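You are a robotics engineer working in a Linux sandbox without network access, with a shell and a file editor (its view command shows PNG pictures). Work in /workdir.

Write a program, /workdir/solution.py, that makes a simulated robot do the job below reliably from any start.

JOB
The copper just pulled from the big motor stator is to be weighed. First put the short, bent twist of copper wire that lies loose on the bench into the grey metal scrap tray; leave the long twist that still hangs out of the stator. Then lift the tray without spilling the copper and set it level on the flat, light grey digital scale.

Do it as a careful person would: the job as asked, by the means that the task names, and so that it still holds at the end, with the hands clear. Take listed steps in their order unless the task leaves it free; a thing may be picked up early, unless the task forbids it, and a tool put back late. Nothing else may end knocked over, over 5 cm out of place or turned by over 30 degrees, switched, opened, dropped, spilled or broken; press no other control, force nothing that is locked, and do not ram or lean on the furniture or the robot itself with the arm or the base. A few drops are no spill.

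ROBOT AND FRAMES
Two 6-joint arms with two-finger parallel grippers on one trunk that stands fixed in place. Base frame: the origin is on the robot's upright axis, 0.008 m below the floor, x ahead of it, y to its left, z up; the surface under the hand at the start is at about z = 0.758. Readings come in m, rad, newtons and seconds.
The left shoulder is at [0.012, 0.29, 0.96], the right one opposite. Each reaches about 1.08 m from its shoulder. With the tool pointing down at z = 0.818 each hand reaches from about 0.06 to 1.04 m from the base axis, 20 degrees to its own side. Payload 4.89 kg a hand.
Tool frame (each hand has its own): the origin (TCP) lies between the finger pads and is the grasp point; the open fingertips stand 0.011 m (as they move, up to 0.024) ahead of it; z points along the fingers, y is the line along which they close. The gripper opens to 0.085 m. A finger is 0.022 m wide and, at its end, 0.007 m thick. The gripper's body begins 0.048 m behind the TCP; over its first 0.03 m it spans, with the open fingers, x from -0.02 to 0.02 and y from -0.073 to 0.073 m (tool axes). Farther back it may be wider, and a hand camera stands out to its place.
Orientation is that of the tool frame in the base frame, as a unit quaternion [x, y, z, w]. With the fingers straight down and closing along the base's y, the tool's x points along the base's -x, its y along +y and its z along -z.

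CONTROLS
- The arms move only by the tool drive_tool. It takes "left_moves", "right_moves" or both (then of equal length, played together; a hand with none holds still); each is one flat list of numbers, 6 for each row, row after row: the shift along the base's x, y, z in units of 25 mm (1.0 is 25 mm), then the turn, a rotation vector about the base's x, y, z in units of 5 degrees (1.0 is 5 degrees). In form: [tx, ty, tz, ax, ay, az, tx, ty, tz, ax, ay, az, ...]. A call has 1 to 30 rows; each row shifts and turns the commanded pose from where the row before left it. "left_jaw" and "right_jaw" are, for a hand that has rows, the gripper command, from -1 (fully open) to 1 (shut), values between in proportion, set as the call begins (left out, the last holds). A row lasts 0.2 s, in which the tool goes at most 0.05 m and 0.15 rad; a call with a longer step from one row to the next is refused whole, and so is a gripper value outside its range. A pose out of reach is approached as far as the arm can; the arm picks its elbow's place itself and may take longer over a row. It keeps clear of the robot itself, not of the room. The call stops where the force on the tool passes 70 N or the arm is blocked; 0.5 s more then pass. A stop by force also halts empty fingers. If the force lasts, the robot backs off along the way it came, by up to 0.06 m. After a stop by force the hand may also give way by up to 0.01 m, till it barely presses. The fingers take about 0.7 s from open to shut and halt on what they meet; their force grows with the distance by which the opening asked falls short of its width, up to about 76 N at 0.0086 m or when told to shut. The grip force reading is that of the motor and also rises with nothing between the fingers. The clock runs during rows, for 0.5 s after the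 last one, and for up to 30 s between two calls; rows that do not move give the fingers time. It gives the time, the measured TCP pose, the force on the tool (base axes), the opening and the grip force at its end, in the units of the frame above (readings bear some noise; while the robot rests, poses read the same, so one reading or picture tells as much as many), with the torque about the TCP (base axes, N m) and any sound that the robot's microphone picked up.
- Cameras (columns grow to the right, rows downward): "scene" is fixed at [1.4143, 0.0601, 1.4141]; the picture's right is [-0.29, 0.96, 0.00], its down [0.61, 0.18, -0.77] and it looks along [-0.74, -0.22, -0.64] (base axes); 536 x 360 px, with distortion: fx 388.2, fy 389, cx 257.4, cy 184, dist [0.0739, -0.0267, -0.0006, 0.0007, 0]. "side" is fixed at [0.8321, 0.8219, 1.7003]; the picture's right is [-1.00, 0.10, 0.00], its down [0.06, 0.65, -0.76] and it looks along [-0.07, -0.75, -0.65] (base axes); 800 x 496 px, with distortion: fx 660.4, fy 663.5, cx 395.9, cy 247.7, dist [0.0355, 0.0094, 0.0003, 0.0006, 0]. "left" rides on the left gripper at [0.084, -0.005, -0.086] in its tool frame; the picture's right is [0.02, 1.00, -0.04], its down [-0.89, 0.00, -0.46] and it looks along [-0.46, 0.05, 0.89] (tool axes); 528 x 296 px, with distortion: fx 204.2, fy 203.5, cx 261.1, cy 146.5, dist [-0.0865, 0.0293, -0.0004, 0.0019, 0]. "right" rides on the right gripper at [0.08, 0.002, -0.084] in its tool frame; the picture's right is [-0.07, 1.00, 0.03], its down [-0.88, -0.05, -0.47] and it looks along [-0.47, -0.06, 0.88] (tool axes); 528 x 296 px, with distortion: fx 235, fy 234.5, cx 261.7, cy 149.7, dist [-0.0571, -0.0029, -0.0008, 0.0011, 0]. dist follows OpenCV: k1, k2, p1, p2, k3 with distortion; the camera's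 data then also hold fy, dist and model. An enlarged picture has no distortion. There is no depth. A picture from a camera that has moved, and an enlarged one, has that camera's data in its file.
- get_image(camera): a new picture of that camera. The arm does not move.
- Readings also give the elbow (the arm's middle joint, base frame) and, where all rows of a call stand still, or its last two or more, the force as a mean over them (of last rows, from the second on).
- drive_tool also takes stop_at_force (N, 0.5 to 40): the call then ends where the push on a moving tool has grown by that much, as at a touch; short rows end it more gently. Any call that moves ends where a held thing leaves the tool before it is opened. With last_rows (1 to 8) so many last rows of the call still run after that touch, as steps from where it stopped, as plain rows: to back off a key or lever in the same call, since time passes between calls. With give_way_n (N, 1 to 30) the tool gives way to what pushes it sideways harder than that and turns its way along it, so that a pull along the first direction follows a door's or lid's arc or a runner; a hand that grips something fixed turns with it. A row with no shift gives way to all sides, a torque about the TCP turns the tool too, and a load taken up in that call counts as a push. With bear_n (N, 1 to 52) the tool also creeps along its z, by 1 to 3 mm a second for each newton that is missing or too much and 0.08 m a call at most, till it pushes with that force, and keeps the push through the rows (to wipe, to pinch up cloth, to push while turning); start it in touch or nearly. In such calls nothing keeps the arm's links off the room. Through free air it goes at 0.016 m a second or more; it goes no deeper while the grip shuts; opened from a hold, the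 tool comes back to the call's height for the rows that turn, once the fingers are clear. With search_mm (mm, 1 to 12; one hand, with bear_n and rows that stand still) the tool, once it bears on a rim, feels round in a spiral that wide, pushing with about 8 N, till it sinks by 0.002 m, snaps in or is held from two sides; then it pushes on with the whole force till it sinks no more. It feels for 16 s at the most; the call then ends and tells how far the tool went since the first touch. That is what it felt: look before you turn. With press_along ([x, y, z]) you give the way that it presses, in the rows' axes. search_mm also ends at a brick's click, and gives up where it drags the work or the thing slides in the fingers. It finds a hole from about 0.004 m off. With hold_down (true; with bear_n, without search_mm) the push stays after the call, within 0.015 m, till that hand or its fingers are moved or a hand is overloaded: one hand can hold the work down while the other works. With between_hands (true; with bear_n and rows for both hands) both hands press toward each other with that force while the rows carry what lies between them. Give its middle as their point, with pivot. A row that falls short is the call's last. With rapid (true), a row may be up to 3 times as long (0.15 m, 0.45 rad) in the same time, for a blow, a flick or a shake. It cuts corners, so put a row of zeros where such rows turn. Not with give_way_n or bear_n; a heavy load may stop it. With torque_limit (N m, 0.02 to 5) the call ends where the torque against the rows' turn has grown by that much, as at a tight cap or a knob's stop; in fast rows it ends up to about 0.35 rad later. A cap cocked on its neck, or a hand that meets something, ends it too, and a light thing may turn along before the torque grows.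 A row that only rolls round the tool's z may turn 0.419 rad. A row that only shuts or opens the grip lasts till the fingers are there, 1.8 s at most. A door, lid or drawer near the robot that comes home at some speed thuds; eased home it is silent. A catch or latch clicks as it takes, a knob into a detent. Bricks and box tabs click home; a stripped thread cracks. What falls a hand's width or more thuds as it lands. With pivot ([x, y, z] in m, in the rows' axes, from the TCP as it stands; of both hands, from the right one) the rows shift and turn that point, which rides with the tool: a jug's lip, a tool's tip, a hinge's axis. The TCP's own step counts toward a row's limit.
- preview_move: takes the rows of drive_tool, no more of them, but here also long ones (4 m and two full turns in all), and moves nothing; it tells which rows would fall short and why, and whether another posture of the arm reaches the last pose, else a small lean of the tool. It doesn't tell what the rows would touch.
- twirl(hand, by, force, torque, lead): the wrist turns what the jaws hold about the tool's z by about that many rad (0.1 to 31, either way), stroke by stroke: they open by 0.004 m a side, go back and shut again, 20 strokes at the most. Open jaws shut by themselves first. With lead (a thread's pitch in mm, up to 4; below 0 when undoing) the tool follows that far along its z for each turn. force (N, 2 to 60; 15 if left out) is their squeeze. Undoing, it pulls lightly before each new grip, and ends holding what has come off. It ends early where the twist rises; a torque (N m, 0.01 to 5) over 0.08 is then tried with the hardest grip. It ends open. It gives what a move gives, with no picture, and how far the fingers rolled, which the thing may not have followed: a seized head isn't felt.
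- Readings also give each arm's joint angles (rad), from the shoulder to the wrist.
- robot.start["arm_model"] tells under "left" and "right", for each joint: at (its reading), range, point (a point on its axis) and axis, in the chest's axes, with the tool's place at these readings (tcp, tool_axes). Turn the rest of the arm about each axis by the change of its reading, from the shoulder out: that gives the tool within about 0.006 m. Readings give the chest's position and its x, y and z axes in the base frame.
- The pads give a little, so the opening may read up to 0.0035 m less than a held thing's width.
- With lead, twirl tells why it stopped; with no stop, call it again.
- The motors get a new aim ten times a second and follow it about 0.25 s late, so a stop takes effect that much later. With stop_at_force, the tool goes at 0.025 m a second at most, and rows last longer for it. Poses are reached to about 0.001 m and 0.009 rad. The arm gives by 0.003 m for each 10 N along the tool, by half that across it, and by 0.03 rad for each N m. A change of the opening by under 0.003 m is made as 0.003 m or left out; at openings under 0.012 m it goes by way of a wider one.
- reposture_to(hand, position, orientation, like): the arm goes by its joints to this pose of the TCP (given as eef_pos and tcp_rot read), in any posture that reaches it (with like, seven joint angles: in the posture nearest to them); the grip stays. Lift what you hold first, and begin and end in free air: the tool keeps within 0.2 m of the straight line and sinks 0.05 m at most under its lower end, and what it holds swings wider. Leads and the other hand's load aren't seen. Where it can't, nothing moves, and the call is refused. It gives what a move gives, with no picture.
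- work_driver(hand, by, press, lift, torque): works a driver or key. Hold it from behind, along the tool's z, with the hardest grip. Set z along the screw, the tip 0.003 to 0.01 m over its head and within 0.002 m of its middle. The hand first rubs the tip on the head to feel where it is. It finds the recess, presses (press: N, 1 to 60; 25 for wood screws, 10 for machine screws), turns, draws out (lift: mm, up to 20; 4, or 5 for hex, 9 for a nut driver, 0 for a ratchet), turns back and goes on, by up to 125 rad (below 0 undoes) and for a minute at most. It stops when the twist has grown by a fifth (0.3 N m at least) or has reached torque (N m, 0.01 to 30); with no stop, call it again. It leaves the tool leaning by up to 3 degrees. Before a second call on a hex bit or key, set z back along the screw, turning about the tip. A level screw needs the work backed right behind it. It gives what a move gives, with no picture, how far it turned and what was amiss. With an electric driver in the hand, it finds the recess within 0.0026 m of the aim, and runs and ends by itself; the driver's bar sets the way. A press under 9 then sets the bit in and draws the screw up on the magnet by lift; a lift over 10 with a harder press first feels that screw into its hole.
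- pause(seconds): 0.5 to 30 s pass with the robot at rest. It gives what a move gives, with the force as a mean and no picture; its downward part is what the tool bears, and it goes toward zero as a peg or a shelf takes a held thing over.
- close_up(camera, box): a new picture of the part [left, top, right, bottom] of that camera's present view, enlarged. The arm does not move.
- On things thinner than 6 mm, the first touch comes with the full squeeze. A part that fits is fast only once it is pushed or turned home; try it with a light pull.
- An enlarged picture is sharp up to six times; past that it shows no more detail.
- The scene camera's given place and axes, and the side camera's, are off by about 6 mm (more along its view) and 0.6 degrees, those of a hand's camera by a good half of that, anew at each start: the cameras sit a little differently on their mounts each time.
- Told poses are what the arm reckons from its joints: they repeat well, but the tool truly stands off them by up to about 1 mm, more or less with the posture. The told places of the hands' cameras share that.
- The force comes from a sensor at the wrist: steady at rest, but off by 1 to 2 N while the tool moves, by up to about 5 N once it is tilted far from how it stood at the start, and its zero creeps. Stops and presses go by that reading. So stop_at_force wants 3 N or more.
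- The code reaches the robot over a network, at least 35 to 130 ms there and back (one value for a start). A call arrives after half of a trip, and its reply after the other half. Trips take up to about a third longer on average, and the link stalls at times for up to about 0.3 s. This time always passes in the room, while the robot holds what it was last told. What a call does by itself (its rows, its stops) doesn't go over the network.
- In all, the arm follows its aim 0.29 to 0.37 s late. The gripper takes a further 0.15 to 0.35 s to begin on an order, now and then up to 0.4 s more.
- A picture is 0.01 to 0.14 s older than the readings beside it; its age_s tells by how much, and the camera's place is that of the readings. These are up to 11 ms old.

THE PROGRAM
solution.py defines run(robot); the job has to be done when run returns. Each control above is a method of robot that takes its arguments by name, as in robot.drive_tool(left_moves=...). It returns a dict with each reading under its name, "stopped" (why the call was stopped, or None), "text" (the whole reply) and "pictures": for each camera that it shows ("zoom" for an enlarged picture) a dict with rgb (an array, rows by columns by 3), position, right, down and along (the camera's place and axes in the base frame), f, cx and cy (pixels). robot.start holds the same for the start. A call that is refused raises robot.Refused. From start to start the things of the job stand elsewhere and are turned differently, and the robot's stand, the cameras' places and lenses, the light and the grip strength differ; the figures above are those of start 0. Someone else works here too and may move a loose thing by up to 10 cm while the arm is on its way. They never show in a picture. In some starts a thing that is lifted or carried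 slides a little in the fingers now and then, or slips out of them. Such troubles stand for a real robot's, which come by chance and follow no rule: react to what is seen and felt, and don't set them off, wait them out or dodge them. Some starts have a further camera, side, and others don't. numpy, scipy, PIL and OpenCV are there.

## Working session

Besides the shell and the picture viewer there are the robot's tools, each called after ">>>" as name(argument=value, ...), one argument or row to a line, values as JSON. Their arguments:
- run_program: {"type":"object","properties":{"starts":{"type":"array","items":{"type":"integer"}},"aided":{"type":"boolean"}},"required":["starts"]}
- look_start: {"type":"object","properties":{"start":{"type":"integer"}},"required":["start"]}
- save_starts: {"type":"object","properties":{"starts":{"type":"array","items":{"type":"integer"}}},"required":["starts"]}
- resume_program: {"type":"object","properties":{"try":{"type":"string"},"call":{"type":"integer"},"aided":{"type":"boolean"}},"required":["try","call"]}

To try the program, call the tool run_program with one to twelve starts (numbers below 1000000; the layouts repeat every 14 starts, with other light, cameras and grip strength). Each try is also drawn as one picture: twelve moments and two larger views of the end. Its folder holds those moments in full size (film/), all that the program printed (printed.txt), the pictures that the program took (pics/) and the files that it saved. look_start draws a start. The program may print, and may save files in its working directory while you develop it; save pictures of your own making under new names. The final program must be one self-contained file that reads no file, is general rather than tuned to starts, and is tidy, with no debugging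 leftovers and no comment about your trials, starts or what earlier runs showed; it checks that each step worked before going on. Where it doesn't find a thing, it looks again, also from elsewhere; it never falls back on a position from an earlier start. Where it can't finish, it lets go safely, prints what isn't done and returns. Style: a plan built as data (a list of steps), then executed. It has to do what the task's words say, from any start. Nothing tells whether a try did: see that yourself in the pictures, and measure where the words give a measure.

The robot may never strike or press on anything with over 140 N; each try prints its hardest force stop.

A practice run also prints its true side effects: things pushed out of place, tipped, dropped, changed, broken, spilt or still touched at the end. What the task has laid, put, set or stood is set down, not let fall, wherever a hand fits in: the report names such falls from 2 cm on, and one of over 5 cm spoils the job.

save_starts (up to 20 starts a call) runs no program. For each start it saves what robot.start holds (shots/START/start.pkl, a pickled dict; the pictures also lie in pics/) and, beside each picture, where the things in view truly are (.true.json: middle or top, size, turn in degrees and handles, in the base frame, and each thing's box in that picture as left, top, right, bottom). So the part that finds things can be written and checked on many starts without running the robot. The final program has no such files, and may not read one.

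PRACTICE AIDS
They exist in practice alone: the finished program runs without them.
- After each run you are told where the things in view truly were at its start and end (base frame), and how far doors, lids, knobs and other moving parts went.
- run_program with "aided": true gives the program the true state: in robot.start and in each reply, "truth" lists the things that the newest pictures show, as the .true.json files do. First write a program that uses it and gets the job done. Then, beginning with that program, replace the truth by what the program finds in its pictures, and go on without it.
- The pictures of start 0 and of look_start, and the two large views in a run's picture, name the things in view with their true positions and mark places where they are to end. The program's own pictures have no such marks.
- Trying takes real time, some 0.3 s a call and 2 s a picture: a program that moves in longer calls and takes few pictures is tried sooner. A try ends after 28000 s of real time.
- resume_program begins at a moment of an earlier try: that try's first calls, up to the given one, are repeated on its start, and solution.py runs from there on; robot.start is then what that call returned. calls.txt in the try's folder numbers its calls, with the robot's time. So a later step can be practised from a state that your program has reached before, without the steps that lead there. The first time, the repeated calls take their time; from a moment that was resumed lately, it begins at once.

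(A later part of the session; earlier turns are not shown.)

>>> run_program(
  starts=[1,2,4,5,6,7,8,9,12,13,24,25],
  aided=true,
)

```text
start 1: the program ran to its end; ended at 132 s after 170 calls; force stops 0; side effects: none; picture: runs/010_start1/film.png
truly, at the start (base frame, m): pulled copper coil middle [0.837, -0.395, 0.763]; copper scrap tray top [0.934, -0.131, 0.757], turned -139.0 degrees; copper scrap tray middle [0.934, -0.131, 0.782], turned -139.0 degrees; scrap scale pan top [0.569, -0.42, 0.772], turned -60.0 degrees; scrap scale middle [0.553, -0.429, 0.763], turned -60.0 degrees; scrap scale tare button middle [0.506, -0.519, 0.773], slid to -0.0 (shut 0.0, open 0.002); steel bar middle [0.728, -0.434, 0.76], turned -61.0 degrees; half drawn copper coil middle [0.786, -0.583, 0.79]; flat screwdriver middle [0.558, -0.577, 0.766], turned 15.0 degrees; press lever middle [0.282, -0.632, 0.933], turned to -0.0 degrees (shut 0.0, open 100.0); burnt copper coil middle [0.989, -0.605, 1.0]; burnt copper coil middle [1.022, -0.479, 0.977]; motor stator middle [0.998, -0.573, 0.963], turned -109.0 degrees
truly, at the end (base frame, m): pulled copper coil middle [0.588, -0.36, 0.784]; copper scrap tray top [0.578, -0.386, 0.775], turned 160.0 degrees; copper scrap tray middle [0.578, -0.386, 0.8], turned 160.0 degrees; scrap scale pan top [0.569, -0.42, 0.772], turned -60.0 degrees; scrap scale middle [0.553, -0.429, 0.763], turned -60.0 degrees; scrap scale tare button middle [0.506, -0.519, 0.773], slid to -0.0 (shut 0.0, open 0.002); steel bar middle [0.728, -0.434, 0.76], turned -61.0 degrees; half drawn copper coil middle [0.786, -0.583, 0.79]; flat screwdriver middle [0.558, -0.577, 0.766], turned 15.0 degrees; press lever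 middle [0.282, -0.632, 0.933], turned to -0.0 degrees (shut 0.0, open 100.0); 21 mm shim ring middle [0.52, -0.693, 0.756], turned -164.0 degrees; motor stator middle [0.998, -0.573, 0.963], turned -109.0 degrees; rubber sealing ring middle [0.426, -0.666, 0.757], turned -139.0 degrees
truly, parts that move: scrap scale tare button slides from 0 (shut) to 2 (open) mm: -0 at the start, -0 to -0 on the way, -0 at the end; press lever turns from 0 (shut) to 100 (open) degrees: -0 at the start, -0 to -0 on the way, -0 at the end

start 2: the program ran to its end; ended at 127 s after 156 calls; force stops 0; side effects: none; picture: runs/010_start2/film.png
truly, at the start (base frame, m): pulled copper coil middle [0.856, -0.408, 0.751]; copper scrap tray top [0.948, -0.143, 0.745], turned -138.0 degrees; copper scrap tray middle [0.948, -0.143, 0.77], turned -138.0 degrees; scrap scale pan top [0.584, -0.433, 0.761], turned -51.0 degrees; press lever middle [0.306, -0.655, 0.922], turned to -0.0 degrees (shut 0.0, open 100.0); scrap scale tare button middle [0.537, -0.541, 0.762], slid to -0.0 (shut 0.0, open 0.002); scrap scale middle [0.57, -0.444, 0.752], turned -51.0 degrees; flat screwdriver middle [0.581, -0.596, 0.755], turned 16.0 degrees; rubber sealing ring middle [0.45, -0.687, 0.746], turned -138.0 degrees; bolt and nut middle [0.372, -0.666, 0.751], turned -164.0 degrees; bolt and nut middle [0.392, -0.699, 0.763], turned 18.0 degrees; 21 mm shim ring middle [0.527, -0.713, 0.744], turned -93.0 degrees; bolt and nut middle [0.406, -0.733, 0.751], turned -154.0 degrees; terminal block middle [0.451, -0.762, 0.757], turned -180.0 degrees; steel bar middle [0.749, -0.45, 0.748], turned -60.0 degrees; hex nut middle [0.499, -0.766, 0.747], turned -121.0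 degrees
truly, at the end (base frame, m): pulled copper coil middle [0.601, -0.375, 0.772]; copper scrap tray top [0.594, -0.402, 0.763], turned 165.0 degrees; copper scrap tray middle [0.594, -0.402, 0.788], turned 165.0 degrees; scrap scale pan top [0.584, -0.433, 0.761], turned -52.0 degrees; scrap scale middle [0.57, -0.444, 0.752], turned -52.0 degrees; scrap scale tare button middle [0.537, -0.541, 0.762], slid to -0.0 (shut 0.0, open 0.002); steel bar middle [0.749, -0.45, 0.748], turned -60.0 degrees; flat screwdriver middle [0.581, -0.596, 0.755], turned 16.0 degrees; half drawn copper coil middle [0.809, -0.598, 0.778]; press lever middle [0.306, -0.655, 0.922], turned to -0.0 degrees (shut 0.0, open 100.0); 21 mm shim ring middle [0.527, -0.713, 0.744], turned -93.0 degrees; burnt copper coil middle [0.99, -0.659, 0.94]; burnt copper coil middle [1.043, -0.49, 0.966]; rubber sealing ring middle [0.45, -0.687, 0.746], turned -138.0 degrees; motor stator middle [1.02, -0.584, 0.952], turned -108.0 degrees
truly, parts that move: press lever turns from 0 (shut) to 100 (open) degrees: -0 at the start, -0 to -0 on the way, -0 at the end; scrap scale tare button slides from 0 (shut) to 2 (open) mm: -0 at the start, -0 to -0 on the way, -0 at the end

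start 4: the program ran to its end; ended at 128 s after 224 calls; force stops 0; side effects: winding bar was pushed out of place; scale was pushed out of place; scale hangs over the edge; picture: runs/010_start4/film.png
truly, at the start (base frame, m): pulled copper coil middle [0.913, -0.199, 0.753]; copper scrap tray top [0.969, 0.076, 0.747], turned -130.0 degrees; copper scrap tray middle [0.969, 0.076, 0.772], turned -130.0 degrees; scrap scale pan top [0.648, -0.266, 0.763], turned -46.0 degrees; scrap scale middle [0.635, -0.279, 0.754], turned -46.0 degrees; scrap scale tare button middle [0.612, -0.378, 0.764], slid to -0.0 (shut 0.0, open 0.002); press lever middle [0.399, -0.516, 0.924], turned to -0.0 degrees (shut 0.0, open 100.0); flat screwdriver middle [0.664, -0.421, 0.757], turned 24.0 degrees; bolt and nut middle [0.467, -0.518, 0.763], turned -6.0 degrees; steel bar middle [0.811, -0.254, 0.75], turned -52.0 degrees; rubber sealing ring middle [0.547, -0.529, 0.748], turned -130.0 degrees; bolt and nut middle [0.49, -0.548, 0.753], turned -151.0 degrees; 21 mm shim ring middle [0.657, -0.526, 0.746], turned -163.0 degrees; press ram middle [0.324, -0.579, 0.847], slid to -0.0 (shut 0.0, open 0.038)
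truly, at the end (base frame, m): pulled copper coil middle [0.625, -0.195, 0.756]; copper scrap tray top [0.658, -0.232, 0.747], turned 169.0 degrees; copper scrap tray middle [0.658, -0.232, 0.772], turned 169.0 degrees; scrap scale pan top [0.439, -0.416, 0.763], turned -32.0 degrees; steel bar middle [0.728, -0.379, 0.75], turned -11.0 degrees; press lever middle [0.399, -0.516, 0.924], turned to -0.0 degrees (shut 0.0, open 100.0); flat screwdriver middle [0.668, -0.434, 0.76], turned 17.0 degrees; half drawn copper coil middle [0.893, -0.399, 0.781]; scrap scale middle [0.43, -0.431, 0.754], turned -32.0 degrees; 21 mm shim ring middle [0.657, -0.526, 0.746], turned -163.0 degrees
truly, parts that move: scrap scale tare button slides from 0 (shut) to 2 (open) mm: -0 at the start, -0 to -0 on the way, -0 at the end; press lever turns from 0 (shut) to 100 (open) degrees: -0 at the start, -0 to -0 on the way, -0 at the end; press ram slides from 0 (shut) to 38 (open) mm: -0 at the start, -0 to -0 on the way, -0 at the end

start 5: the program crashed; ended at 94 s after 137 calls; force stops 0; side effects: none; picture: runs/010_start5/film.png
truly, at the start (base frame, m): pulled copper coil middle [0.896, -0.39, 0.757]; copper scrap tray top [1.004, -0.131, 0.751], turned -141.0 degrees; copper scrap tray middle [1.004, -0.131, 0.776], turned -141.0 degrees; scrap scale pan top [0.616, -0.393, 0.766], turned -54.0 degrees; press lever middle [0.331, -0.603, 0.927], turned to -0.0 degrees (shut 0.0, open 100.0); scrap scale tare button middle [0.564, -0.498, 0.768], slid to -0.0 (shut 0.0, open 0.002); flat screwdriver middle [0.609, -0.56, 0.76], turned 13.0 degrees; scrap scale middle [0.601, -0.403, 0.757], turned -54.0 degrees; bolt and nut middle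 [0.397, -0.617, 0.757], turned -167.0 degrees; bolt and nut middle [0.415, -0.652, 0.769], turned -12.0 degrees; rubber sealing ring middle [0.473, -0.643, 0.751], turned -141.0 degrees; 21 mm shim ring middle [0.575, -0.637, 0.75], turned -128.0 degrees; bolt and nut middle [0.426, -0.687, 0.757], turned -158.0 degrees; press ram middle [0.245, -0.65, 0.85], slid to -0.0 (shut 0.0, open 0.038); terminal block middle [0.47, -0.718, 0.762], turned 177.0 degrees; hex nut middle [0.517, -0.725, 0.752], turned -124.0 degrees
truly, at the end (base frame, m): pulled copper coil middle [0.988, -0.109, 0.76]; copper scrap tray top [1.004, -0.131, 0.751], turned -141.0 degrees; copper scrap tray middle [1.004, -0.131, 0.776], turned -141.0 degrees; scrap scale pan top [0.616, -0.393, 0.766], turned -54.0 degrees; burnt copper coil middle [1.076, -0.48, 0.84]; motor stator middle [1.049, -0.575, 0.957], turned -112.0 degrees; steel bar middle [0.786, -0.425, 0.754], turned -63.0 degrees
truly, parts that move: press lever turns from 0 (shut) to 100 (open) degrees: -0 at the start, -0 to -0 on the way, -0 at the end; scrap scale tare button slides from 0 (shut) to 2 (open) mm: -0 at the start, -0 to -0 on the way, -0 at the end; press ram slides from 0 (shut) to 38 (open) mm: -0 at the start, -0 to -0 on the way, -0 at the end
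Traceback (most recent call last):
  File "solution.py", line 675, in run
    try:j.go()
        ~~~~^^
  File "solution.py", line 649, in go
    arm.follow(safe_swing(arm,g.backed(WALL_HOVER),s.stator)); arm.set_jaws(WALL_OPENING); s.snap(arm.side,'wall'); s.things()
    ~~~~~~~~~~^^^^^^^^^^^^^^^^^^^^^^^^^^^^^^^^^^^^^^^^^^^^^^^
  File "solution.py", line 321, in follow
    stopped = self.drive(way, **options)
  File "solution.py", line 310, in drive
    for first in range(0, len(way.p), MAX_ROWS):
                              ^^^^^
AttributeError: 'NoneType' object has no attribute 'p'

start 6: the program ran to its end; ended at 128 s after 231 calls; force stops 0; side effects: winding bar was pushed out of place; scale was pushed out of place; scale hangs over the edge; picture: runs/010_start6/film.png
truly, at the start (base frame, m): pulled copper coil middle [0.904, 0.363, 0.753]; copper scrap tray top [0.773, 0.612, 0.746], turned -91.0 degrees; copper scrap tray middle [0.773, 0.612, 0.772], turned -91.0 degrees; scrap scale pan top [0.722, 0.146, 0.762], turned -2.0 degrees; press lever middle [0.709, -0.207, 0.923], turned to -0.0 degrees (shut 0.0, open 100.0)
truly, at the end (base frame, m): pulled copper coil middle [0.718, 0.244, 0.756]; copper scrap tray top [0.748, 0.226, 0.746], turned -114.0 degrees; copper scrap tray middle [0.748, 0.226, 0.772], turned -114.0 degrees; scrap scale pan top [0.684, -0.035, 0.762], turned -24.0 degrees; press lever middle [0.709, -0.207, 0.923], turned to -0.0 degrees (shut 0.0, open 100.0); scrap scale middle [0.677, -0.051, 0.753], turned -24.0 degrees; scrap scale tare button middle [0.692, -0.152, 0.763], slid to -0.0 (shut 0.0, open 0.002); press ram middle [0.691, -0.304, 0.846], slid to -0.0 (shut 0.0, open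 0.038); bolt and nut middle [0.762, -0.166, 0.752], turned -117.0 degrees; flat screwdriver middle [0.849, 0.013, 0.758], turned 61.0 degrees; bolt and nut middle [0.8, -0.175, 0.752], turned -112.0 degrees; steel bar middle [0.827, -0.003, 0.749], turned -23.0 degrees; rubber sealing ring middle [0.831, -0.124, 0.747], turned -91.0 degrees; bolt and nut middle [0.834, -0.188, 0.752], turned -107.0 degrees; marker pen middle [0.832, -0.228, 0.752], turned -175.0 degrees; terminal block middle [0.886, -0.174, 0.758], turned -133.0 degrees
truly, parts that move: press lever turns from 0 (shut) to 100 (open) degrees: -0 at the start, -0 to -0 on the way, -0 at the end; scrap scale tare button slides from 0 (shut) to 2 (open) mm: -0 at the start, -0 to -0 on the way, -0 at the end; press ram slides from 0 (shut) to 38 (open) mm: -0 at the start, -0 to -0 on the way, -0 at the end

start 7: the program ran to its end; ended at 136 s after 205 calls; force stops 0; side effects: none; picture: runs/010_start7/film.png
truly, at the start (base frame, m): pulled copper coil middle [0.892, -0.339, 0.768]; copper scrap tray top [0.966, -0.068, 0.761], turned -134.0 degrees; copper scrap tray middle [0.966, -0.068, 0.787], turned -134.0 degrees; scrap scale pan top [0.604, -0.388, 0.777], turned -45.0 degrees; scrap scale middle [0.592, -0.401, 0.768], turned -45.0 degrees; scrap scale tare button middle [0.569, -0.5, 0.778], slid to -0.0 (shut 0.0, open 0.002); press lever middle [0.359, -0.622, 0.938], turned to -0.0 degrees (shut 0.0, open 100.0); flat screwdriver middle [0.63, -0.544, 0.771], turned 20.0 degrees; steel bar middle [0.787, -0.387, 0.764], turned -56.0 degrees; bolt and nut middle [0.426, -0.628, 0.767], turned -160.0 degrees; rubber sealing ring middle [0.505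, -0.644, 0.762], turned -134.0 degrees; bolt and nut middle [0.448, -0.66, 0.779], turned 22.0 degrees; 21 mm shim ring middle [0.593, -0.667, 0.761], turned -133.0 degrees; bolt and nut middle [0.464, -0.693, 0.767], turned -151.0 degrees; half drawn copper coil middle [0.857, -0.531, 0.795]; press ram middle [0.28, -0.68, 0.861], slid to -0.0 (shut 0.0, open 0.038)
truly, at the end (base frame, m): pulled copper coil middle [0.622, -0.332, 0.789]; copper scrap tray top [0.617, -0.359, 0.779], turned 170.0 degrees; copper scrap tray middle [0.617, -0.359, 0.805], turned 170.0 degrees; scrap scale pan top [0.604, -0.388, 0.777], turned -45.0 degrees; scrap scale middle [0.592, -0.401, 0.768], turned -45.0 degrees; scrap scale tare button middle [0.569, -0.5, 0.778], slid to -0.0 (shut 0.0, open 0.002); press lever middle [0.359, -0.622, 0.938], turned to -0.0 degrees (shut 0.0, open 100.0); steel bar middle [0.787, -0.387, 0.764], turned -56.0 degrees; flat screwdriver middle [0.63, -0.544, 0.771], turned 20.0 degrees
truly, parts that move: scrap scale tare button slides from 0 (shut) to 2 (open) mm: -0 at the start, -0 to -0 on the way, -0 at the end; press lever turns from 0 (shut) to 100 (open) degrees: -0 at the start, -0 to -0 on the way, -0 at the end; press ram slides from 0 (shut) to 38 (open) mm: -0 at the start, -0 to -0 on the way, -0 at the end

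start 8: the program ran to its end; ended at 116 s after 137 calls; force stops 0; side effects: none; picture: runs/010_start8/film.png
truly, at the start (base frame, m): pulled copper coil middle [0.87, -0.448, 0.75]; copper scrap tray top [0.967, -0.185, 0.744], turned -138.0 degrees; copper scrap tray middle [0.967, -0.185, 0.769], turned -138.0 degrees; scrap scale pan top [0.593, -0.459, 0.76], turned -41.0 degrees; scrap scale middle [0.581, -0.473, 0.751], turned -41.0 degrees; press lever middle [0.316, -0.686, 0.921], turned to -0.0 degrees (shut 0.0, open 100.0); scrap scale tare button middle [0.565, -0.574, 0.761], slid to -0.0 (shut 0.0, open 0.002); flat screwdriver middle [0.592, -0.632, 0.753], turned 15.0 degrees; steel bar middle [0.762, -0.488, 0.747], turned -60.0 degrees
truly, at the end (base frame, m): pulled copper coil middle [0.601, -0.403, 0.771]; copper scrap tray top [0.599, -0.428, 0.762], turned 175.0 degrees; copper scrap tray middle [0.599, -0.428, 0.787], turned 175.0 degrees; scrap scale pan top [0.592, -0.459, 0.76], turned -41.0 degrees; scrap scale tare button middle [0.565, -0.574, 0.761], slid to -0.0 (shut 0.0, open 0.002); scrap scale middle [0.581, -0.473, 0.751], turned -41.0 degrees; steel bar middle [0.762, -0.488, 0.747], turned -60.0 degrees; flat screwdriver middle [0.592, -0.632, 0.753], turned 15.0 degrees; press lever middle [0.316, -0.686, 0.921], turned to -0.0 degrees (shut 0.0, open 100.0); half drawn copper coil middle [0.82, -0.637, 0.777]; 21 mm shim ring middle [0.577, -0.741, 0.743], turned -100.0 degrees; rubber sealing ring middle [0.46, -0.72, 0.744], turned -138.0 degrees; bolt and nut middle [0.401, -0.732, 0.762], turned 17.0 degrees
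truly, parts that move: press lever turns from 0 (shut) to 100 (open) degrees: -0 at the start, -0 to -0 on the way, -0 at the end; scrap scale tare button slides from 0 (shut) to 2 (open) mm: -0 at the start, -0 to -0 on the way, -0 at the end

start 9: the program ran to its end; ended at 145 s after 148 calls; force stops 0; side effects: scale tipped; scale on the floor; scale was pushed out of place; picture: runs/010_start9/film.png
truly, at the start (base frame, m): pulled copper coil middle [0.844, 0.47, 0.767]; copper scrap tray top [0.699, 0.71, 0.761], turned -87.0 degrees; copper scrap tray middle [0.699, 0.71, 0.786], turned -87.0 degrees; scrap scale pan top [0.675, 0.244, 0.776], turned 8.0 degrees; press lever middle [0.682, -0.111, 0.937], turned to -0.0 degrees (shut 0.0, open 100.0); scrap scale tare button middle [0.745, 0.149, 0.777], slid to -0.0 (shut 0.0, open 0.002); scrap scale middle [0.678, 0.226, 0.767], turned 8.0 degrees; press ram middle [0.669, -0.209, 0.86], slid to -0.0 (shut 0.0, open 0.038); flat screwdriver middle [0.812, 0.138, 0.77], turned 66.0 degrees; bolt and nut middle [0.733, -0.067, 0.766], turned -114.0 degrees; bolt and nut middle [0.771, -0.073, 0.766], turned -109.0 degrees; rubber sealing ring middle [0.799, -0.021, 0.761], turned -87.0 degrees; bolt and nut middle [0.806, -0.084, 0.766], turned -104.0 degrees; marker pen middle [0.805, -0.125, 0.766], turned -172.0 degrees; 21 mm shim ring middle [0.868, 0.03, 0.76], turned 82.0 degrees; terminal block middle [0.857, -0.068, 0.772], turned -129.0 degrees
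truly, at the end (base frame, m): pulled copper coil middle [0.635, 0.287, 0.774]; copper scrap tray top [0.655, 0.269, 0.766], turned -135.0 degrees; copper scrap tray middle [0.653, 0.269, 0.791], turned -135.0 degrees; scrap scale pan top [0.556, -0.195, 0.008], turned -175.0 degrees; press lever middle [0.682, -0.111, 0.937], turned to -0.0 degrees (shut 0.0, open 100.0); press ram middle [0.669, -0.209, 0.86], slid to -0.0 (shut 0.0, open 0.038); bolt and nut middle [0.733, -0.067, 0.766], turned -114.0 degrees; bolt and nut middle [0.771, -0.073, 0.766], turned -109.0 degrees
truly, parts that move: press lever turns from 0 (shut) to 100 (open) degrees: -0 at the start, -0 to -0 on the way, -0 at the end; scrap scale tare button slides from 0 (shut) to 2 (open) mm: -0 at the start, -0 to -0 on the way, -0 at the end; press ram slides from 0 (shut) to 38 (open) mm: -0 at the start, -0 to -0 on the way, -0 at the end

start 12: the program ran to its end; ended at 130 s after 221 calls; force stops 0; side effects: none; picture: runs/010_start12/film.png
truly, at the start (base frame, m): pulled copper coil middle [0.919, -0.257, 0.767]; copper scrap tray top [0.971, 0.018, 0.76], turned -129.0 degrees; copper scrap tray middle [0.971, 0.018, 0.786], turned -129.0 degrees; scrap scale pan top [0.642, -0.314, 0.776], turned -34.0 degrees; scrap scale tare button middle [0.63, -0.431, 0.777], slid to -0.0 (shut 0.0, open 0.002); flat screwdriver middle [0.674, -0.484, 0.77], turned 25.0 degrees; press lever middle [0.411, -0.583, 0.937], turned to -0.0 degrees (shut 0.0, open 100.0); scrap scale middle [0.632, -0.329, 0.767], turned -34.0 degrees; 21 mm shim ring middle [0.664, -0.601, 0.76], turned -84.0 degrees; rubber sealing ring middle [0.558, -0.593, 0.761],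 turned -129.0 degrees; half drawn copper coil middle [0.9, -0.452, 0.794]; hex nut middle [0.618, -0.664, 0.762], turned -112.0 degrees; steel bar middle [0.819, -0.315, 0.763], turned -51.0 degrees; bolt and nut middle [0.502, -0.614, 0.766], turned -151.0 degrees; bolt and nut middle [0.478, -0.583, 0.766], turned -155.0 degrees; hex bolt middle [0.624, -0.678, 0.763], turned 16.0 degrees
truly, at the end (base frame, m): pulled copper coil middle [0.624, -0.258, 0.788]; copper scrap tray top [0.65, -0.284, 0.778], turned -180.0 degrees; copper scrap tray middle [0.65, -0.284, 0.804], turned -180.0 degrees; scrap scale pan top [0.642, -0.314, 0.776], turned -34.0 degrees; scrap scale middle [0.632, -0.329, 0.767], turned -34.0 degrees; scrap scale tare button middle [0.63, -0.431, 0.777], slid to -0.0 (shut 0.0, open 0.002); press lever middle [0.411, -0.583, 0.937], turned to -0.0 degrees (shut 0.0, open 100.0); flat screwdriver middle [0.674, -0.484, 0.77], turned 25.0 degrees; steel bar middle [0.819, -0.315, 0.763], turned -51.0 degrees; rubber sealing ring middle [0.558, -0.593, 0.761], turned -129.0 degrees; bolt and nut middle [0.478, -0.583, 0.766], turned -155.0 degrees
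truly, parts that move: scrap scale tare button slides from 0 (shut) to 2 (open) mm: -0 at the start, -0 to -0 on the way, -0 at the end; press lever turns from 0 (shut) to 100 (open) degrees: -0 at the start, -0 to -0 on the way, -0 at the end

start 13: the program ran to its end; ended at 140 s after 168 calls; force stops 0; side effects: scale was pushed out of place; scale hangs over the edge; picture: runs/010_start13/film.png
truly, at the start (base frame, m): pulled copper coil middle [0.853, 0.457, 0.749]; copper scrap tray top [0.714, 0.701, 0.743], turned -89.0 degrees; copper scrap tray middle [0.714, 0.701, 0.768], turned -89.0 degrees; scrap scale pan top [0.693, 0.239, 0.759], turned -9.0 degrees; press lever middle [0.676, -0.12, 0.92], turned to -0.0 degrees (shut 0.0, open 100.0); press ram middle [0.661, -0.218, 0.842], slid to -0.0 (shut 0.0, open 0.038); scrap scale tare button middle [0.731, 0.128, 0.76], slid to -0.0 (shut 0.0, open 0.002); bolt and nut middle [0.728, -0.077, 0.749], turned -115.0 degrees; flat screwdriver middle [0.813, 0.126, 0.752], turned 65.0 degrees; bolt and nut middle [0.766, -0.085, 0.749], turned -110.0 degrees; scrap scale middle [0.69, 0.222, 0.75], turned -9.0 degrees; rubber sealing ring middle [0.795, -0.033, 0.743], turned -89.0 degrees; bolt and nut middle [0.801, -0.096, 0.749], turned -106.0 degrees; marker pen middle [0.799, -0.137, 0.748], turned -173.0 degrees
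truly, at the end (base frame, m): pulled copper coil middle [0.653, 0.285, 0.757]; copper scrap tray top [0.673, 0.267, 0.75], turned -150.0 degrees; copper scrap tray middle [0.671, 0.267, 0.775], turned -150.0 degrees; scrap scale pan top [0.608, -0.02, 0.756], turned -3.0 degrees; press lever middle [0.676, -0.12, 0.92], turned to -0.0 degrees (shut 0.0, open 100.0); press ram middle [0.661, -0.218, 0.842], slid to -0.0 (shut 0.0, open 0.038); scrap scale middle [0.608, -0.038, 0.747], turned -3.0 degrees; scrap scale tare button middle [0.658, -0.127, 0.76], slid to -0.0 (shut 0.0, open 0.002); bolt and nut middle [0.728, -0.077, 0.749], turned -115.0 degrees; bolt and nut middle [0.766, -0.085, 0.749], turned -110.0 degrees; flat screwdriver middle [0.816, 0.124, 0.752], turned 60.0 degrees; rubber sealing ring middle [0.795, -0.033, 0.743], turned -89.0 degrees; bolt and nut middle [0.801, -0.096, 0.749], turned -106.0 degrees; marker pen middle [0.799, -0.137, 0.748], turned -173.0 degrees; terminal block middle [0.852, -0.081, 0.755], turned -131.0 degrees
truly, parts that move: press lever turns from 0 (shut) to 100 (open) degrees: -0 at the start, -0 to -0 on the way, -0 at the end; press ram slides from 0 (shut) to 38 (open) mm: -0 at the start, -0 to -0 on the way, -0 at the end; scrap scale tare button slides from 0 (shut) to 2 (open) mm: -0 at the start, -0 to -0 on the way, -0 at the end

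start 24: the program ran to its end; ended at 128 s after 87 calls; force stops 0; side effects: none; picture: runs/010_start24/film.png
truly, at the start (base frame, m): pulled copper coil middle [0.389, 0.888, 0.752]; copper scrap tray top [0.123, 0.979, 0.746], turned -47.0 degrees; copper scrap tray middle [0.123, 0.979, 0.771], turned -47.0 degrees; scrap scale pan top [0.411, 0.62, 0.761], turned 30.0 degrees; press ram middle [0.691, 0.256, 0.845], slid to -0.0 (shut 0.0, open 0.038); press lever middle [0.638, 0.339, 0.922], turned to -0.0 degrees (shut 0.0, open 100.0); scrap scale middle [0.42, 0.604, 0.752], turned 30.0 degrees; scrap scale tare button middle [0.511, 0.558, 0.762], slid to -0.0 (shut 0.0, open 0.002); flat screwdriver middle [0.577, 0.613, 0.755], turned 106.0 degrees; steel bar middle [0.431, 0.781, 0.749], turned 31.0 degrees
truly, at the end (base frame, m): pulled copper coil middle [0.361, 0.654, 0.773]; copper scrap tray top [0.387, 0.642, 0.764], turned -115.0 degrees; copper scrap tray middle [0.387, 0.642, 0.789], turned -115.0 degrees; scrap scale pan top [0.411, 0.62, 0.761], turned 30.0 degrees; scrap scale tare button middle [0.511, 0.558, 0.762], slid to -0.0 (shut 0.0, open 0.002); scrap scale middle [0.42, 0.604, 0.752], turned 30.0 degrees; press lever middle [0.638, 0.339, 0.922], turned to -0.0 degrees (shut 0.0, open 100.0); flat screwdriver middle [0.577, 0.613, 0.755], turned 106.0 degrees; steel bar middle [0.431, 0.781, 0.749], turned 31.0 degrees; 21 mm shim ring middle [0.659, 0.581, 0.745], turned -57.0 degrees; half drawn copper coil middle [0.578, 0.841, 0.779]; rubber sealing ring middle [0.669, 0.483, 0.746], turned -47.0 degrees; bolt and nut middle [0.648, 0.405, 0.751], turned -74.0 degrees; bolt and nut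 middle [0.681, 0.425, 0.751], turned -69.0 degrees; hex nut middle [0.747, 0.532, 0.747], turned -30.0 degrees
truly, parts that move: press ram slides from 0 (shut) to 38 (open) mm: -0 at the start, -0 to -0 on the way, -0 at the end; press lever turns from 0 (shut) to 100 (open) degrees: -0 at the start, -0 to -0 on the way, -0 at the end; scrap scale tare button slides from 0 (shut) to 2 (open) mm: -0 at the start, -0 to -0 on the way, -0 at the end

start 25: the program ran to its end; ended at 131 s after 201 calls; force stops 0; side effects: none; picture: runs/010_start25/film.png
truly, at the start (base frame, m): pulled copper coil middle [0.955, -0.245, 0.755]; copper scrap tray top [1.016, 0.029, 0.749], turned -131.0 degrees; copper scrap tray middle [1.016, 0.029, 0.774], turned -131.0 degrees; scrap scale pan top [0.691, -0.311, 0.764], turned -57.0 degrees; press lever middle [0.438, -0.555, 0.925], turned to -0.0 degrees (shut 0.0, open 100.0); scrap scale tare button middle [0.634, -0.414, 0.765], slid to -0.0 (shut 0.0, open 0.002); scrap scale middle [0.676, -0.321, 0.755], turned -57.0 degrees; flat screwdriver middle [0.704, -0.464, 0.758], turned 23.0 degrees; rubber sealing ring middle [0.585, -0.569, 0.749], turned -131.0 degrees; bolt and nut middle [0.505, -0.557, 0.754], turned -157.0 degrees; bolt and nut middle [0.528, -0.588, 0.754], turned -152.0 degrees; 21 mm shim ring middle [0.671, -0.576, 0.748], turned -125.0 degrees; bolt and nut middle [0.546, -0.62, 0.754], turned -148.0 degrees; press ram middle [0.361, -0.617, 0.848], slid to -0.0 (shut 0.0, open 0.038); terminal block middle [0.595, -0.644, 0.76], turned -173.0 degrees; hex nut middle [0.643, -0.642, 0.75], turned -114.0 degrees
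truly, at the end (base frame, m): pulled copper coil middle [0.66, -0.217, 0.776]; copper scrap tray top [0.703, -0.275, 0.767], turned 170.0 degrees; copper scrap tray middle [0.703, -0.275, 0.792], turned 170.0 degrees; scrap scale pan top [0.691, -0.311, 0.764], turned -57.0 degrees; scrap scale middle [0.676, -0.321, 0.755], turned -57.0 degrees; scrap scale tare button middle [0.634, -0.414, 0.765], slid to -0.0 (shut 0.0, open 0.002); press lever middle [0.438, -0.555, 0.925], turned to -0.0 degrees (shut 0.0, open 100.0); flat screwdriver middle [0.704, -0.464, 0.758], turned 23.0 degrees; steel bar middle [0.848, -0.303, 0.752], turned -52.0 degrees; rubber sealing ring middle [0.585, -0.569, 0.749], turned -131.0 degrees; bolt and nut middle [0.505, -0.557, 0.754], turned -157.0 degrees; 21 mm shim ring middle [0.671, -0.576, 0.748], turned -125.0 degrees; bolt and nut middle [0.528, -0.588, 0.754], turned -152.0 degrees
truly, parts that move: press lever turns from 0 (shut) to 100 (open) degrees: -0 at the start, -0 to -0 on the way, -0 at the end; scrap scale tare button slides from 0 (shut) to 2 (open) mm: -0 at the start, -0 to -0 on the way, -0 at the end; press ram slides from 0 (shut) to 38 (open) mm: -0 at the start, -0 to -0 on the way, -0 at the end
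```

```bash
cd /workdir && ls dev runs && cat dev/p0_head.py
```

```text
dev:
a.png
common.py
data.pkl
exp_base.py
fake.py
lib0.py
log.txt
m1.py
p0_head.py
p2_arm.py
p3_plan.py
p4_aided.py
right.png
scene.png
side.png

runs:
002_start0
003_start0
004_start0
005_start0
006_start10
006_start11
006_start3
007_start0
007_start10
007_start11
007_start3
008_start10
009_start10
010_start1
010_start12
010_start13
010_start2
010_start24
010_start25
010_start4
010_start5
010_start6
010_start7
010_start8
010_start9
"""Put the loose copper twist into the scrap tray, then set the tray level on the scale.

The job is the list PLAN at the end of this file. Things are found by fitting their shapes to
camera pictures, and heights are confirmed by touch. Lengths are in m, angles in rad.
"""
import itertools
from dataclasses import dataclass

import cv2
import numpy as np
from scipy import ndimage
from scipy.optimize import least_squares
from scipy.spatial.transform import Rotation

UP = np.array([0.0, 0.0, 1.0])

# The things, each in its own frame.
TRAY_SIZE = (0.340, 0.250, 0.055)       # between the middles of its walls, and its height
TRAY_FLOOR = 0.003
SCALE_SIZE = (0.220, 0.170, 0.018)      # its x points from the pan towards the display
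PAN_MIDDLE = np.array([-0.018, 0.0, 0.018])
PAN_REACH = 0.070                       # from the pan's middle to its border
BUTTON_MIDDLE = np.array([0.086, 0.055, 0.019])
BUTTON_RADIUS = 0.009
MOUTH_RADIUS = 0.146                    # the stator's open end
STATOR_RADIUS = 0.172                   # over its fins
STATOR_LENGTH = 0.36
TWIST_RADIUS = 0.009
TWIST_CURVE = 0.001 * np.array([        # its middle line, about its centre of mass
    (-47, -50), (-58, -30), (-61, -10), (-54, 9), (-41, 20), (-24, 24), (-6, 18),
    (11, 7), (29, -3), (48, -7), (65, -3), (77, 8), (79, 21)])
TWIST_SHARE = 0.16                      # its part of the loaded tray's weight

# The robot and its workplace.
BENCH_GUESS = 0.75                      # only where the search for the bench's height begins
HIGH = 1.23                             # a hand this high is above everything on the bench
PLATE_HALF = (0.150, 0.555)             # the robot's shoulder plate, which is at the tray's height
JAW_OPEN = 0.085
ROW_SHIFT, ROW_TURN, MAX_ROWS = 0.025, np.radians(5), 30


class Setback(Exception):
    """A step did not go as planned; it may be tried again."""


# ---------------------------------------------------------------- geometry

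def norm(v):
    return np.linalg.norm(v, axis=-1)


def unit(v):
    return v / np.maximum(norm(v), 1e-9)[..., None]


def dot(a, b):
    return np.sum(a * b, axis=-1)


def heading(angle):
    """The level unit vector at this angle from the base's x."""
    return np.stack([np.cos(angle), np.sin(angle), np.zeros_like(angle, float)], -1)


def wrap(angle, period=2 * np.pi):
    return (angle + period / 2) % period - period / 2


def turn(rotvec):
    return Rotation.from_rotvec(rotvec).as_matrix()


def frame(z, x):
    """Axes with this z and with their x as near to the given one as it can be."""
    z = unit(z)
    y = unit(np.cross(z, x))
    return np.stack([np.cross(y, z), y, np.broadcast_to(z, y.shape)], -1)


def box_distance(points, half):
    """Signed distance from a box about the origin, negative inside."""
    over = np.abs(points) - half
    return norm(np.maximum(over, 0)) + np.minimum(over.max(-1), 0)


def resample(line, count):
    """Evenly spaced points along a polyline."""
    arc = np.r_[0, np.cumsum(norm(np.diff(line, axis=0)))]
    at = np.linspace(0, arc[-1], count)
    return np.stack([np.interp(at, arc, column) for column in np.transpose(line)], -1)


@dataclass
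class Pose:
    """A place p and axes R (columns) in the base frame, or a stack of such poses."""
    p: np.ndarray
    R: np.ndarray

    @staticmethod
    def level(p, yaw):
        return Pose(np.asarray(p, float), frame(UP, heading(yaw)))

    @staticmethod
    def stack(poses):
        return Pose(np.concatenate([pose.p.reshape(-1, 3) for pose in poses]),
                    np.concatenate([pose.R.reshape(-1, 3, 3) for pose in poses]))

    @property
    def yaw(self):
        return np.arctan2(self.R[..., 1, 0], self.R[..., 0, 0])

    @property
    def tilt(self):
        return np.arccos(np.clip(self.R[..., 2, 2], -1, 1))

    def __getitem__(self, index):
        return Pose(self.p[index], self.R[index])

    def __matmul__(self, other):
        return Pose(self.p + (self.R @ other.p[..., None])[..., 0], self.R @ other.R)

    def inverse(self):
        back = np.swapaxes(self.R, -1, -2)
        return Pose(-(back @ self.p[..., None])[..., 0], back)

    def shifted(self, by):
        return Pose(self.p + by, self.R)

    def backed(self, by):
        """This tool pose, drawn back along the fingers."""
        return self.shifted(-by * self.R[..., 2])

    def to_base(self, points):
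        return np.atleast_2d(points) @ np.swapaxes(self.R, -1, -2) + self.p[..., None, :]

    def to_local(self, points):
        return (np.atleast_2d(points) - self.p[..., None, :]) @ self.R


def straight(poses, step=0.03, angle=0.1):
    """The poses after the first on straight ways through the given ones, at most a step apart."""
    parts = []
    for a, b in zip(poses, poses[1:]):
        swing = Rotation.from_matrix(b.R @ a.R.T).as_rotvec()
        count = int(np.ceil(max(norm(b.p - a.p) / step, norm(swing) / angle, 1)))
        share = np.arange(1, count + 1)[:, None] / count
        parts.append(Pose(a.p + share * (b.p - a.p), turn(share * swing) @ a.R))
    return Pose.stack(parts)


@dataclass
class Thing:
    """A thing as it was seen: the pose of its foot, its size over the usual one, and the fit."""
    pose: Pose
    growth: np.ndarray
    score: float

    def at(self, points):
        return self.pose.to_base(points * self.growth)


def stator_distance(stator, points):
    """Distance from the stator, whose frame lies under its mouth with x pointing out of it."""
    local = stator.pose.to_local(points)
    radial = np.hypot(local[..., 1], local[..., 2] - STATOR_RADIUS)
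    axial = local[..., 0] + STATOR_LENGTH / 2
    body = box_distance(np.stack([axial, radial], -1), (STATOR_LENGTH / 2, STATOR_RADIUS))
    fittings = box_distance(np.stack([axial, local[..., 1], local[..., 2] - 0.29], -1),
                            (STATOR_LENGTH / 2 - 0.03, 0.23, 0.13))
    return np.minimum(body, fittings)


def wall_distance(tray, points):
    """Distance from the tray's walls."""
    local = tray.pose.to_local(points)
    size = TRAY_SIZE * tray.growth
    return np.hypot(box_distance(local[..., :2], size[:2] / 2),
                    np.maximum(local[..., 2] - size[2], 0))


def rim_of(size, count=60):
    """Points round the top of a box that stands on the origin."""
    corners = np.array([(1, 1, 2), (-1, 1, 2), (-1, -1, 2), (1, -1, 2), (1, 1, 2)]) / 2 * size
    return np.concatenate([np.linspace(a, b, count // 4, endpoint=False)
                           for a, b in zip(corners, corners[1:])])


TWIST_LINE = np.c_[resample(TWIST_CURVE, 45), np.full(45, TWIST_RADIUS)]
TWIST_WAIST = 24                        # the point of that line where it is straight and balanced
```

```bash
cd /workdir && cat dev/p2_arm.py
```

```text
# ---------------------------------------------------------------- the arms

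def fingertip(opening):
    """How far the fingertips stand ahead of the TCP at this opening."""
    return 0.024 - 0.013 * (opening / JAW_OPEN) ** 2.6


def hand_balls(opening):
    """The hand as balls (x, y, z, radius) in the tool frame."""
    tip, side = fingertip(opening), opening / 2
    balls = [(0, 0, -0.075, 0.03), (0.085, 0, -0.1, 0.024)]
    balls += [(0, 0, -back, 0.043) for back in (0.125, 0.16, 0.2)]
    for sign in (-1, 1):
        balls += [(x, sign * (side + 0.004), tip - back, 0.007)
                  for x in (-0.006, 0.006) for back in (0.005, 0.014, 0.023, 0.032)]
        balls += [(0, sign * (side + 0.016), tip - 0.05, 0.021),
                  (0, sign * (side / 2 + 0.035), tip - 0.07, 0.025), (0, sign * 0.05, -0.075, 0.024)]
        balls += [(-0.04, sign * 0.012, -back, 0.016) for back in (0.096, 0.114)]
    return np.array(balls)


class Arm:
    """One arm: its readings, its geometry and its moves."""

    def __init__(self, robot, side):
        self.robot, self.side, self.reply = robot, side, robot.start
        model = robot.start["arm_model"][side]
        joints, across = np.array(model["point"]), np.array(model["axis"][1])
        self.base = joints[0] + robot.start["chest position"]
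        self.offset = (joints[5] - joints[0]) @ across
        self.upper, self.fore = norm(joints[3] - joints[0]), norm(joints[4] - joints[3])
        self.wrist, self.hand = norm(joints[6] - joints[5]), norm(model["tcp"] - joints[6])
        self.roll_limit = model["range"][6][1] - 0.12
        self.camera = self.pose.to_local(robot.start["pictures"][side]["position"])[0]
        self.aim = self.pose                # the commanded pose, from which the next rows count

    def read(self, name):
        return np.array(self.reply[f"{self.side}_{name}"], float)

    @property
    def pose(self):
        return Pose(self.read("eef_pos"), Rotation.from_quat(self.read("tcp_rot")).as_matrix())

    @property
    def opening(self):
        return float(self.read("gripper_width"))

    def posture(self, p, z):
        """For the tool at p pointing along z: the joint centres, the wrist's axis, spare reach."""
        wrist = p - self.hand * z
        away = wrist - self.base
        flat = np.maximum(norm(away[..., :2]), abs(self.offset))
        out = heading(np.arctan2(away[..., 1], away[..., 0]) - np.arcsin(self.offset / flat))
        across = np.cross(UP, out)
        axis = unit(np.cross(z, across))
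        knuckle = wrist - self.wrist * axis
        span = knuckle - self.offset * across - self.base
        length = norm(span)[..., None]
        along = (length ** 2 + self.upper ** 2 - self.fore ** 2) / (2 * length)
        rise = np.sqrt(np.maximum(self.upper ** 2 - along ** 2, 0))
        elbow = self.base + along * unit(span) + rise * np.cross(unit(span), across)
        chain = [self.base + self.offset * across, elbow + self.offset * across, elbow,
                 self.base + span, knuckle, wrist]
        spare = np.minimum(self.upper + self.fore - 0.012 - length[..., 0], dot(span, out) - 0.12)
        return chain, axis, np.minimum(spare, 0.8 - np.abs(dot(z, across)))

    def roll(self, pose):
        """The last joint's angle at this pose."""
        back, z = -pose.R[..., 0], pose.R[..., 2]
        axis = self.posture(pose.p, z)[1]
        return np.arctan2(dot(back, np.cross(z, axis)), dot(back, axis))

    def reaches(self, pose, margin=0.0):
        spare = self.posture(pose.p, pose.R[..., 2])[2]
        return (spare > margin) & (np.abs(self.roll(pose)) < self.roll_limit)

    def balls(self, pose, opening):
        """Centres and radii of balls that cover the hand and the arm at this pose."""
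        hand = hand_balls(opening)
        chain = self.posture(pose.p, pose.R[..., 2])[0]
        links = [a + share * (b - a) for a, b, count in zip(chain, chain[1:], (8, 3, 8, 3, 3))
                 for share in np.linspace(0, 1, count)]
        centres = np.concatenate([pose.to_base(hand[:, :3]), np.stack(links, -2)], -2)
        return centres, np.r_[hand[:, 3], np.full(len(links), 0.065)]

    def swing(self, goal, inward=0.0, upward=0.0):
        """A way to the goal round the shoulder, bowed in and up, that keeps the roll in range."""
        ends = []
        for pose in (self.aim, goal):
            x, y, _ = pose.p - self.base
            ends.append(np.r_[np.arctan2(y, x), np.hypot(x, y), pose.p[2], self.roll(pose),
                              pose.R[:, 2]])
        change = np.abs(ends[1] - ends[0])
        length = change[0] * max(ends[0][1], ends[1][1]) + norm(change[1:3]) + 2 * (inward + upward)
        count = int(max(length / 0.035, (change[0] + change[3] + norm(change[4:])) / 0.12)) + 2
        way = np.linspace(*ends, count)
        bow = np.sqrt(np.abs(np.sin(np.linspace(0, np.pi, count))))[:, None]
        p = (self.base * (1, 1, 0) + heading(way[:, 0]) * (way[:, 1:2] - inward * bow)
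             + UP * (way[:, 2:3] + upward * bow))
        z, roll = unit(way[:, 4:]), way[:, 3:4]
        axis = self.posture(p, z)[1]
        poses = Pose(p, frame(z, -axis * np.cos(roll) - np.cross(z, axis) * np.sin(roll)))
        return straight([poses[i] for i in range(count)], 0.045, 0.14)

    def rows(self, way):
        poses = Pose.stack([self.aim, way])
        swings = Rotation.from_matrix(poses.R[1:] @ np.swapaxes(poses.R[:-1], 1, 2)).as_rotvec()
        rows = np.c_[np.diff(poses.p, axis=0) / ROW_SHIFT, swings / ROW_TURN]
        return {f"{self.side}_moves": rows.ravel().tolist()}

    def allows(self, way):
        """Whether the robot itself finds this way in reach and clear of its own body."""
        count = len(way.p)
        picks = np.unique(np.linspace(0, count - 1, min(count, MAX_ROWS)).round().astype(int))
        return "fall short" not in self.robot.preview_move(**self.rows(way[picks]))["text"]

    def drive(self, way, **options):
        """Go through these poses; returns why the move was stopped, or None."""
        for first in range(0, len(way.p), MAX_ROWS):
            part = way[first:first + MAX_ROWS]
            self.reply = self.robot.drive_tool(**self.rows(part), **options)
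            if self.reply["stopped"]:
                self.aim = self.pose
                return self.reply["stopped"]
            self.aim = part[-1]
        return None

    def follow(self, way, **options):
        """Go through these poses, where nothing is expected in the way."""
        stopped = self.drive(way, **options)
        if stopped or norm(self.pose.p - self.aim.p) > 0.015:
            self.aim = self.pose
            raise Setback(f"the {self.side} hand did not get there ({stopped or 'it fell short'})")

    def move(self, *poses, step=0.03, **options):
        self.follow(straight([self.aim, *poses], step), **options)

    def settle(self, goal):
        """In free air: go to the goal, counting from where the hand truly is."""
        self.aim = self.pose
        self.move(goal, step=0.02)

    def feel(self, goal, force, step=0.002):
        """Creep towards the goal; returns whether something was touched on the way."""
        return self.drive(straight([self.aim, goal], step), stop_at_force=force) is not None

    def set_jaws(self, opening):
        jaw = float(np.clip(1 - 2 * opening / JAW_OPEN, -1, 1))
        self.drive(Pose.stack([self.aim] * 3), **{f"{self.side}_jaw": jaw})

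    def load(self):
        """The downward force on the hand, at rest."""
        self.reply = self.robot.pause(seconds=0.5)
        return -self.read("wrist_force")[2]
```

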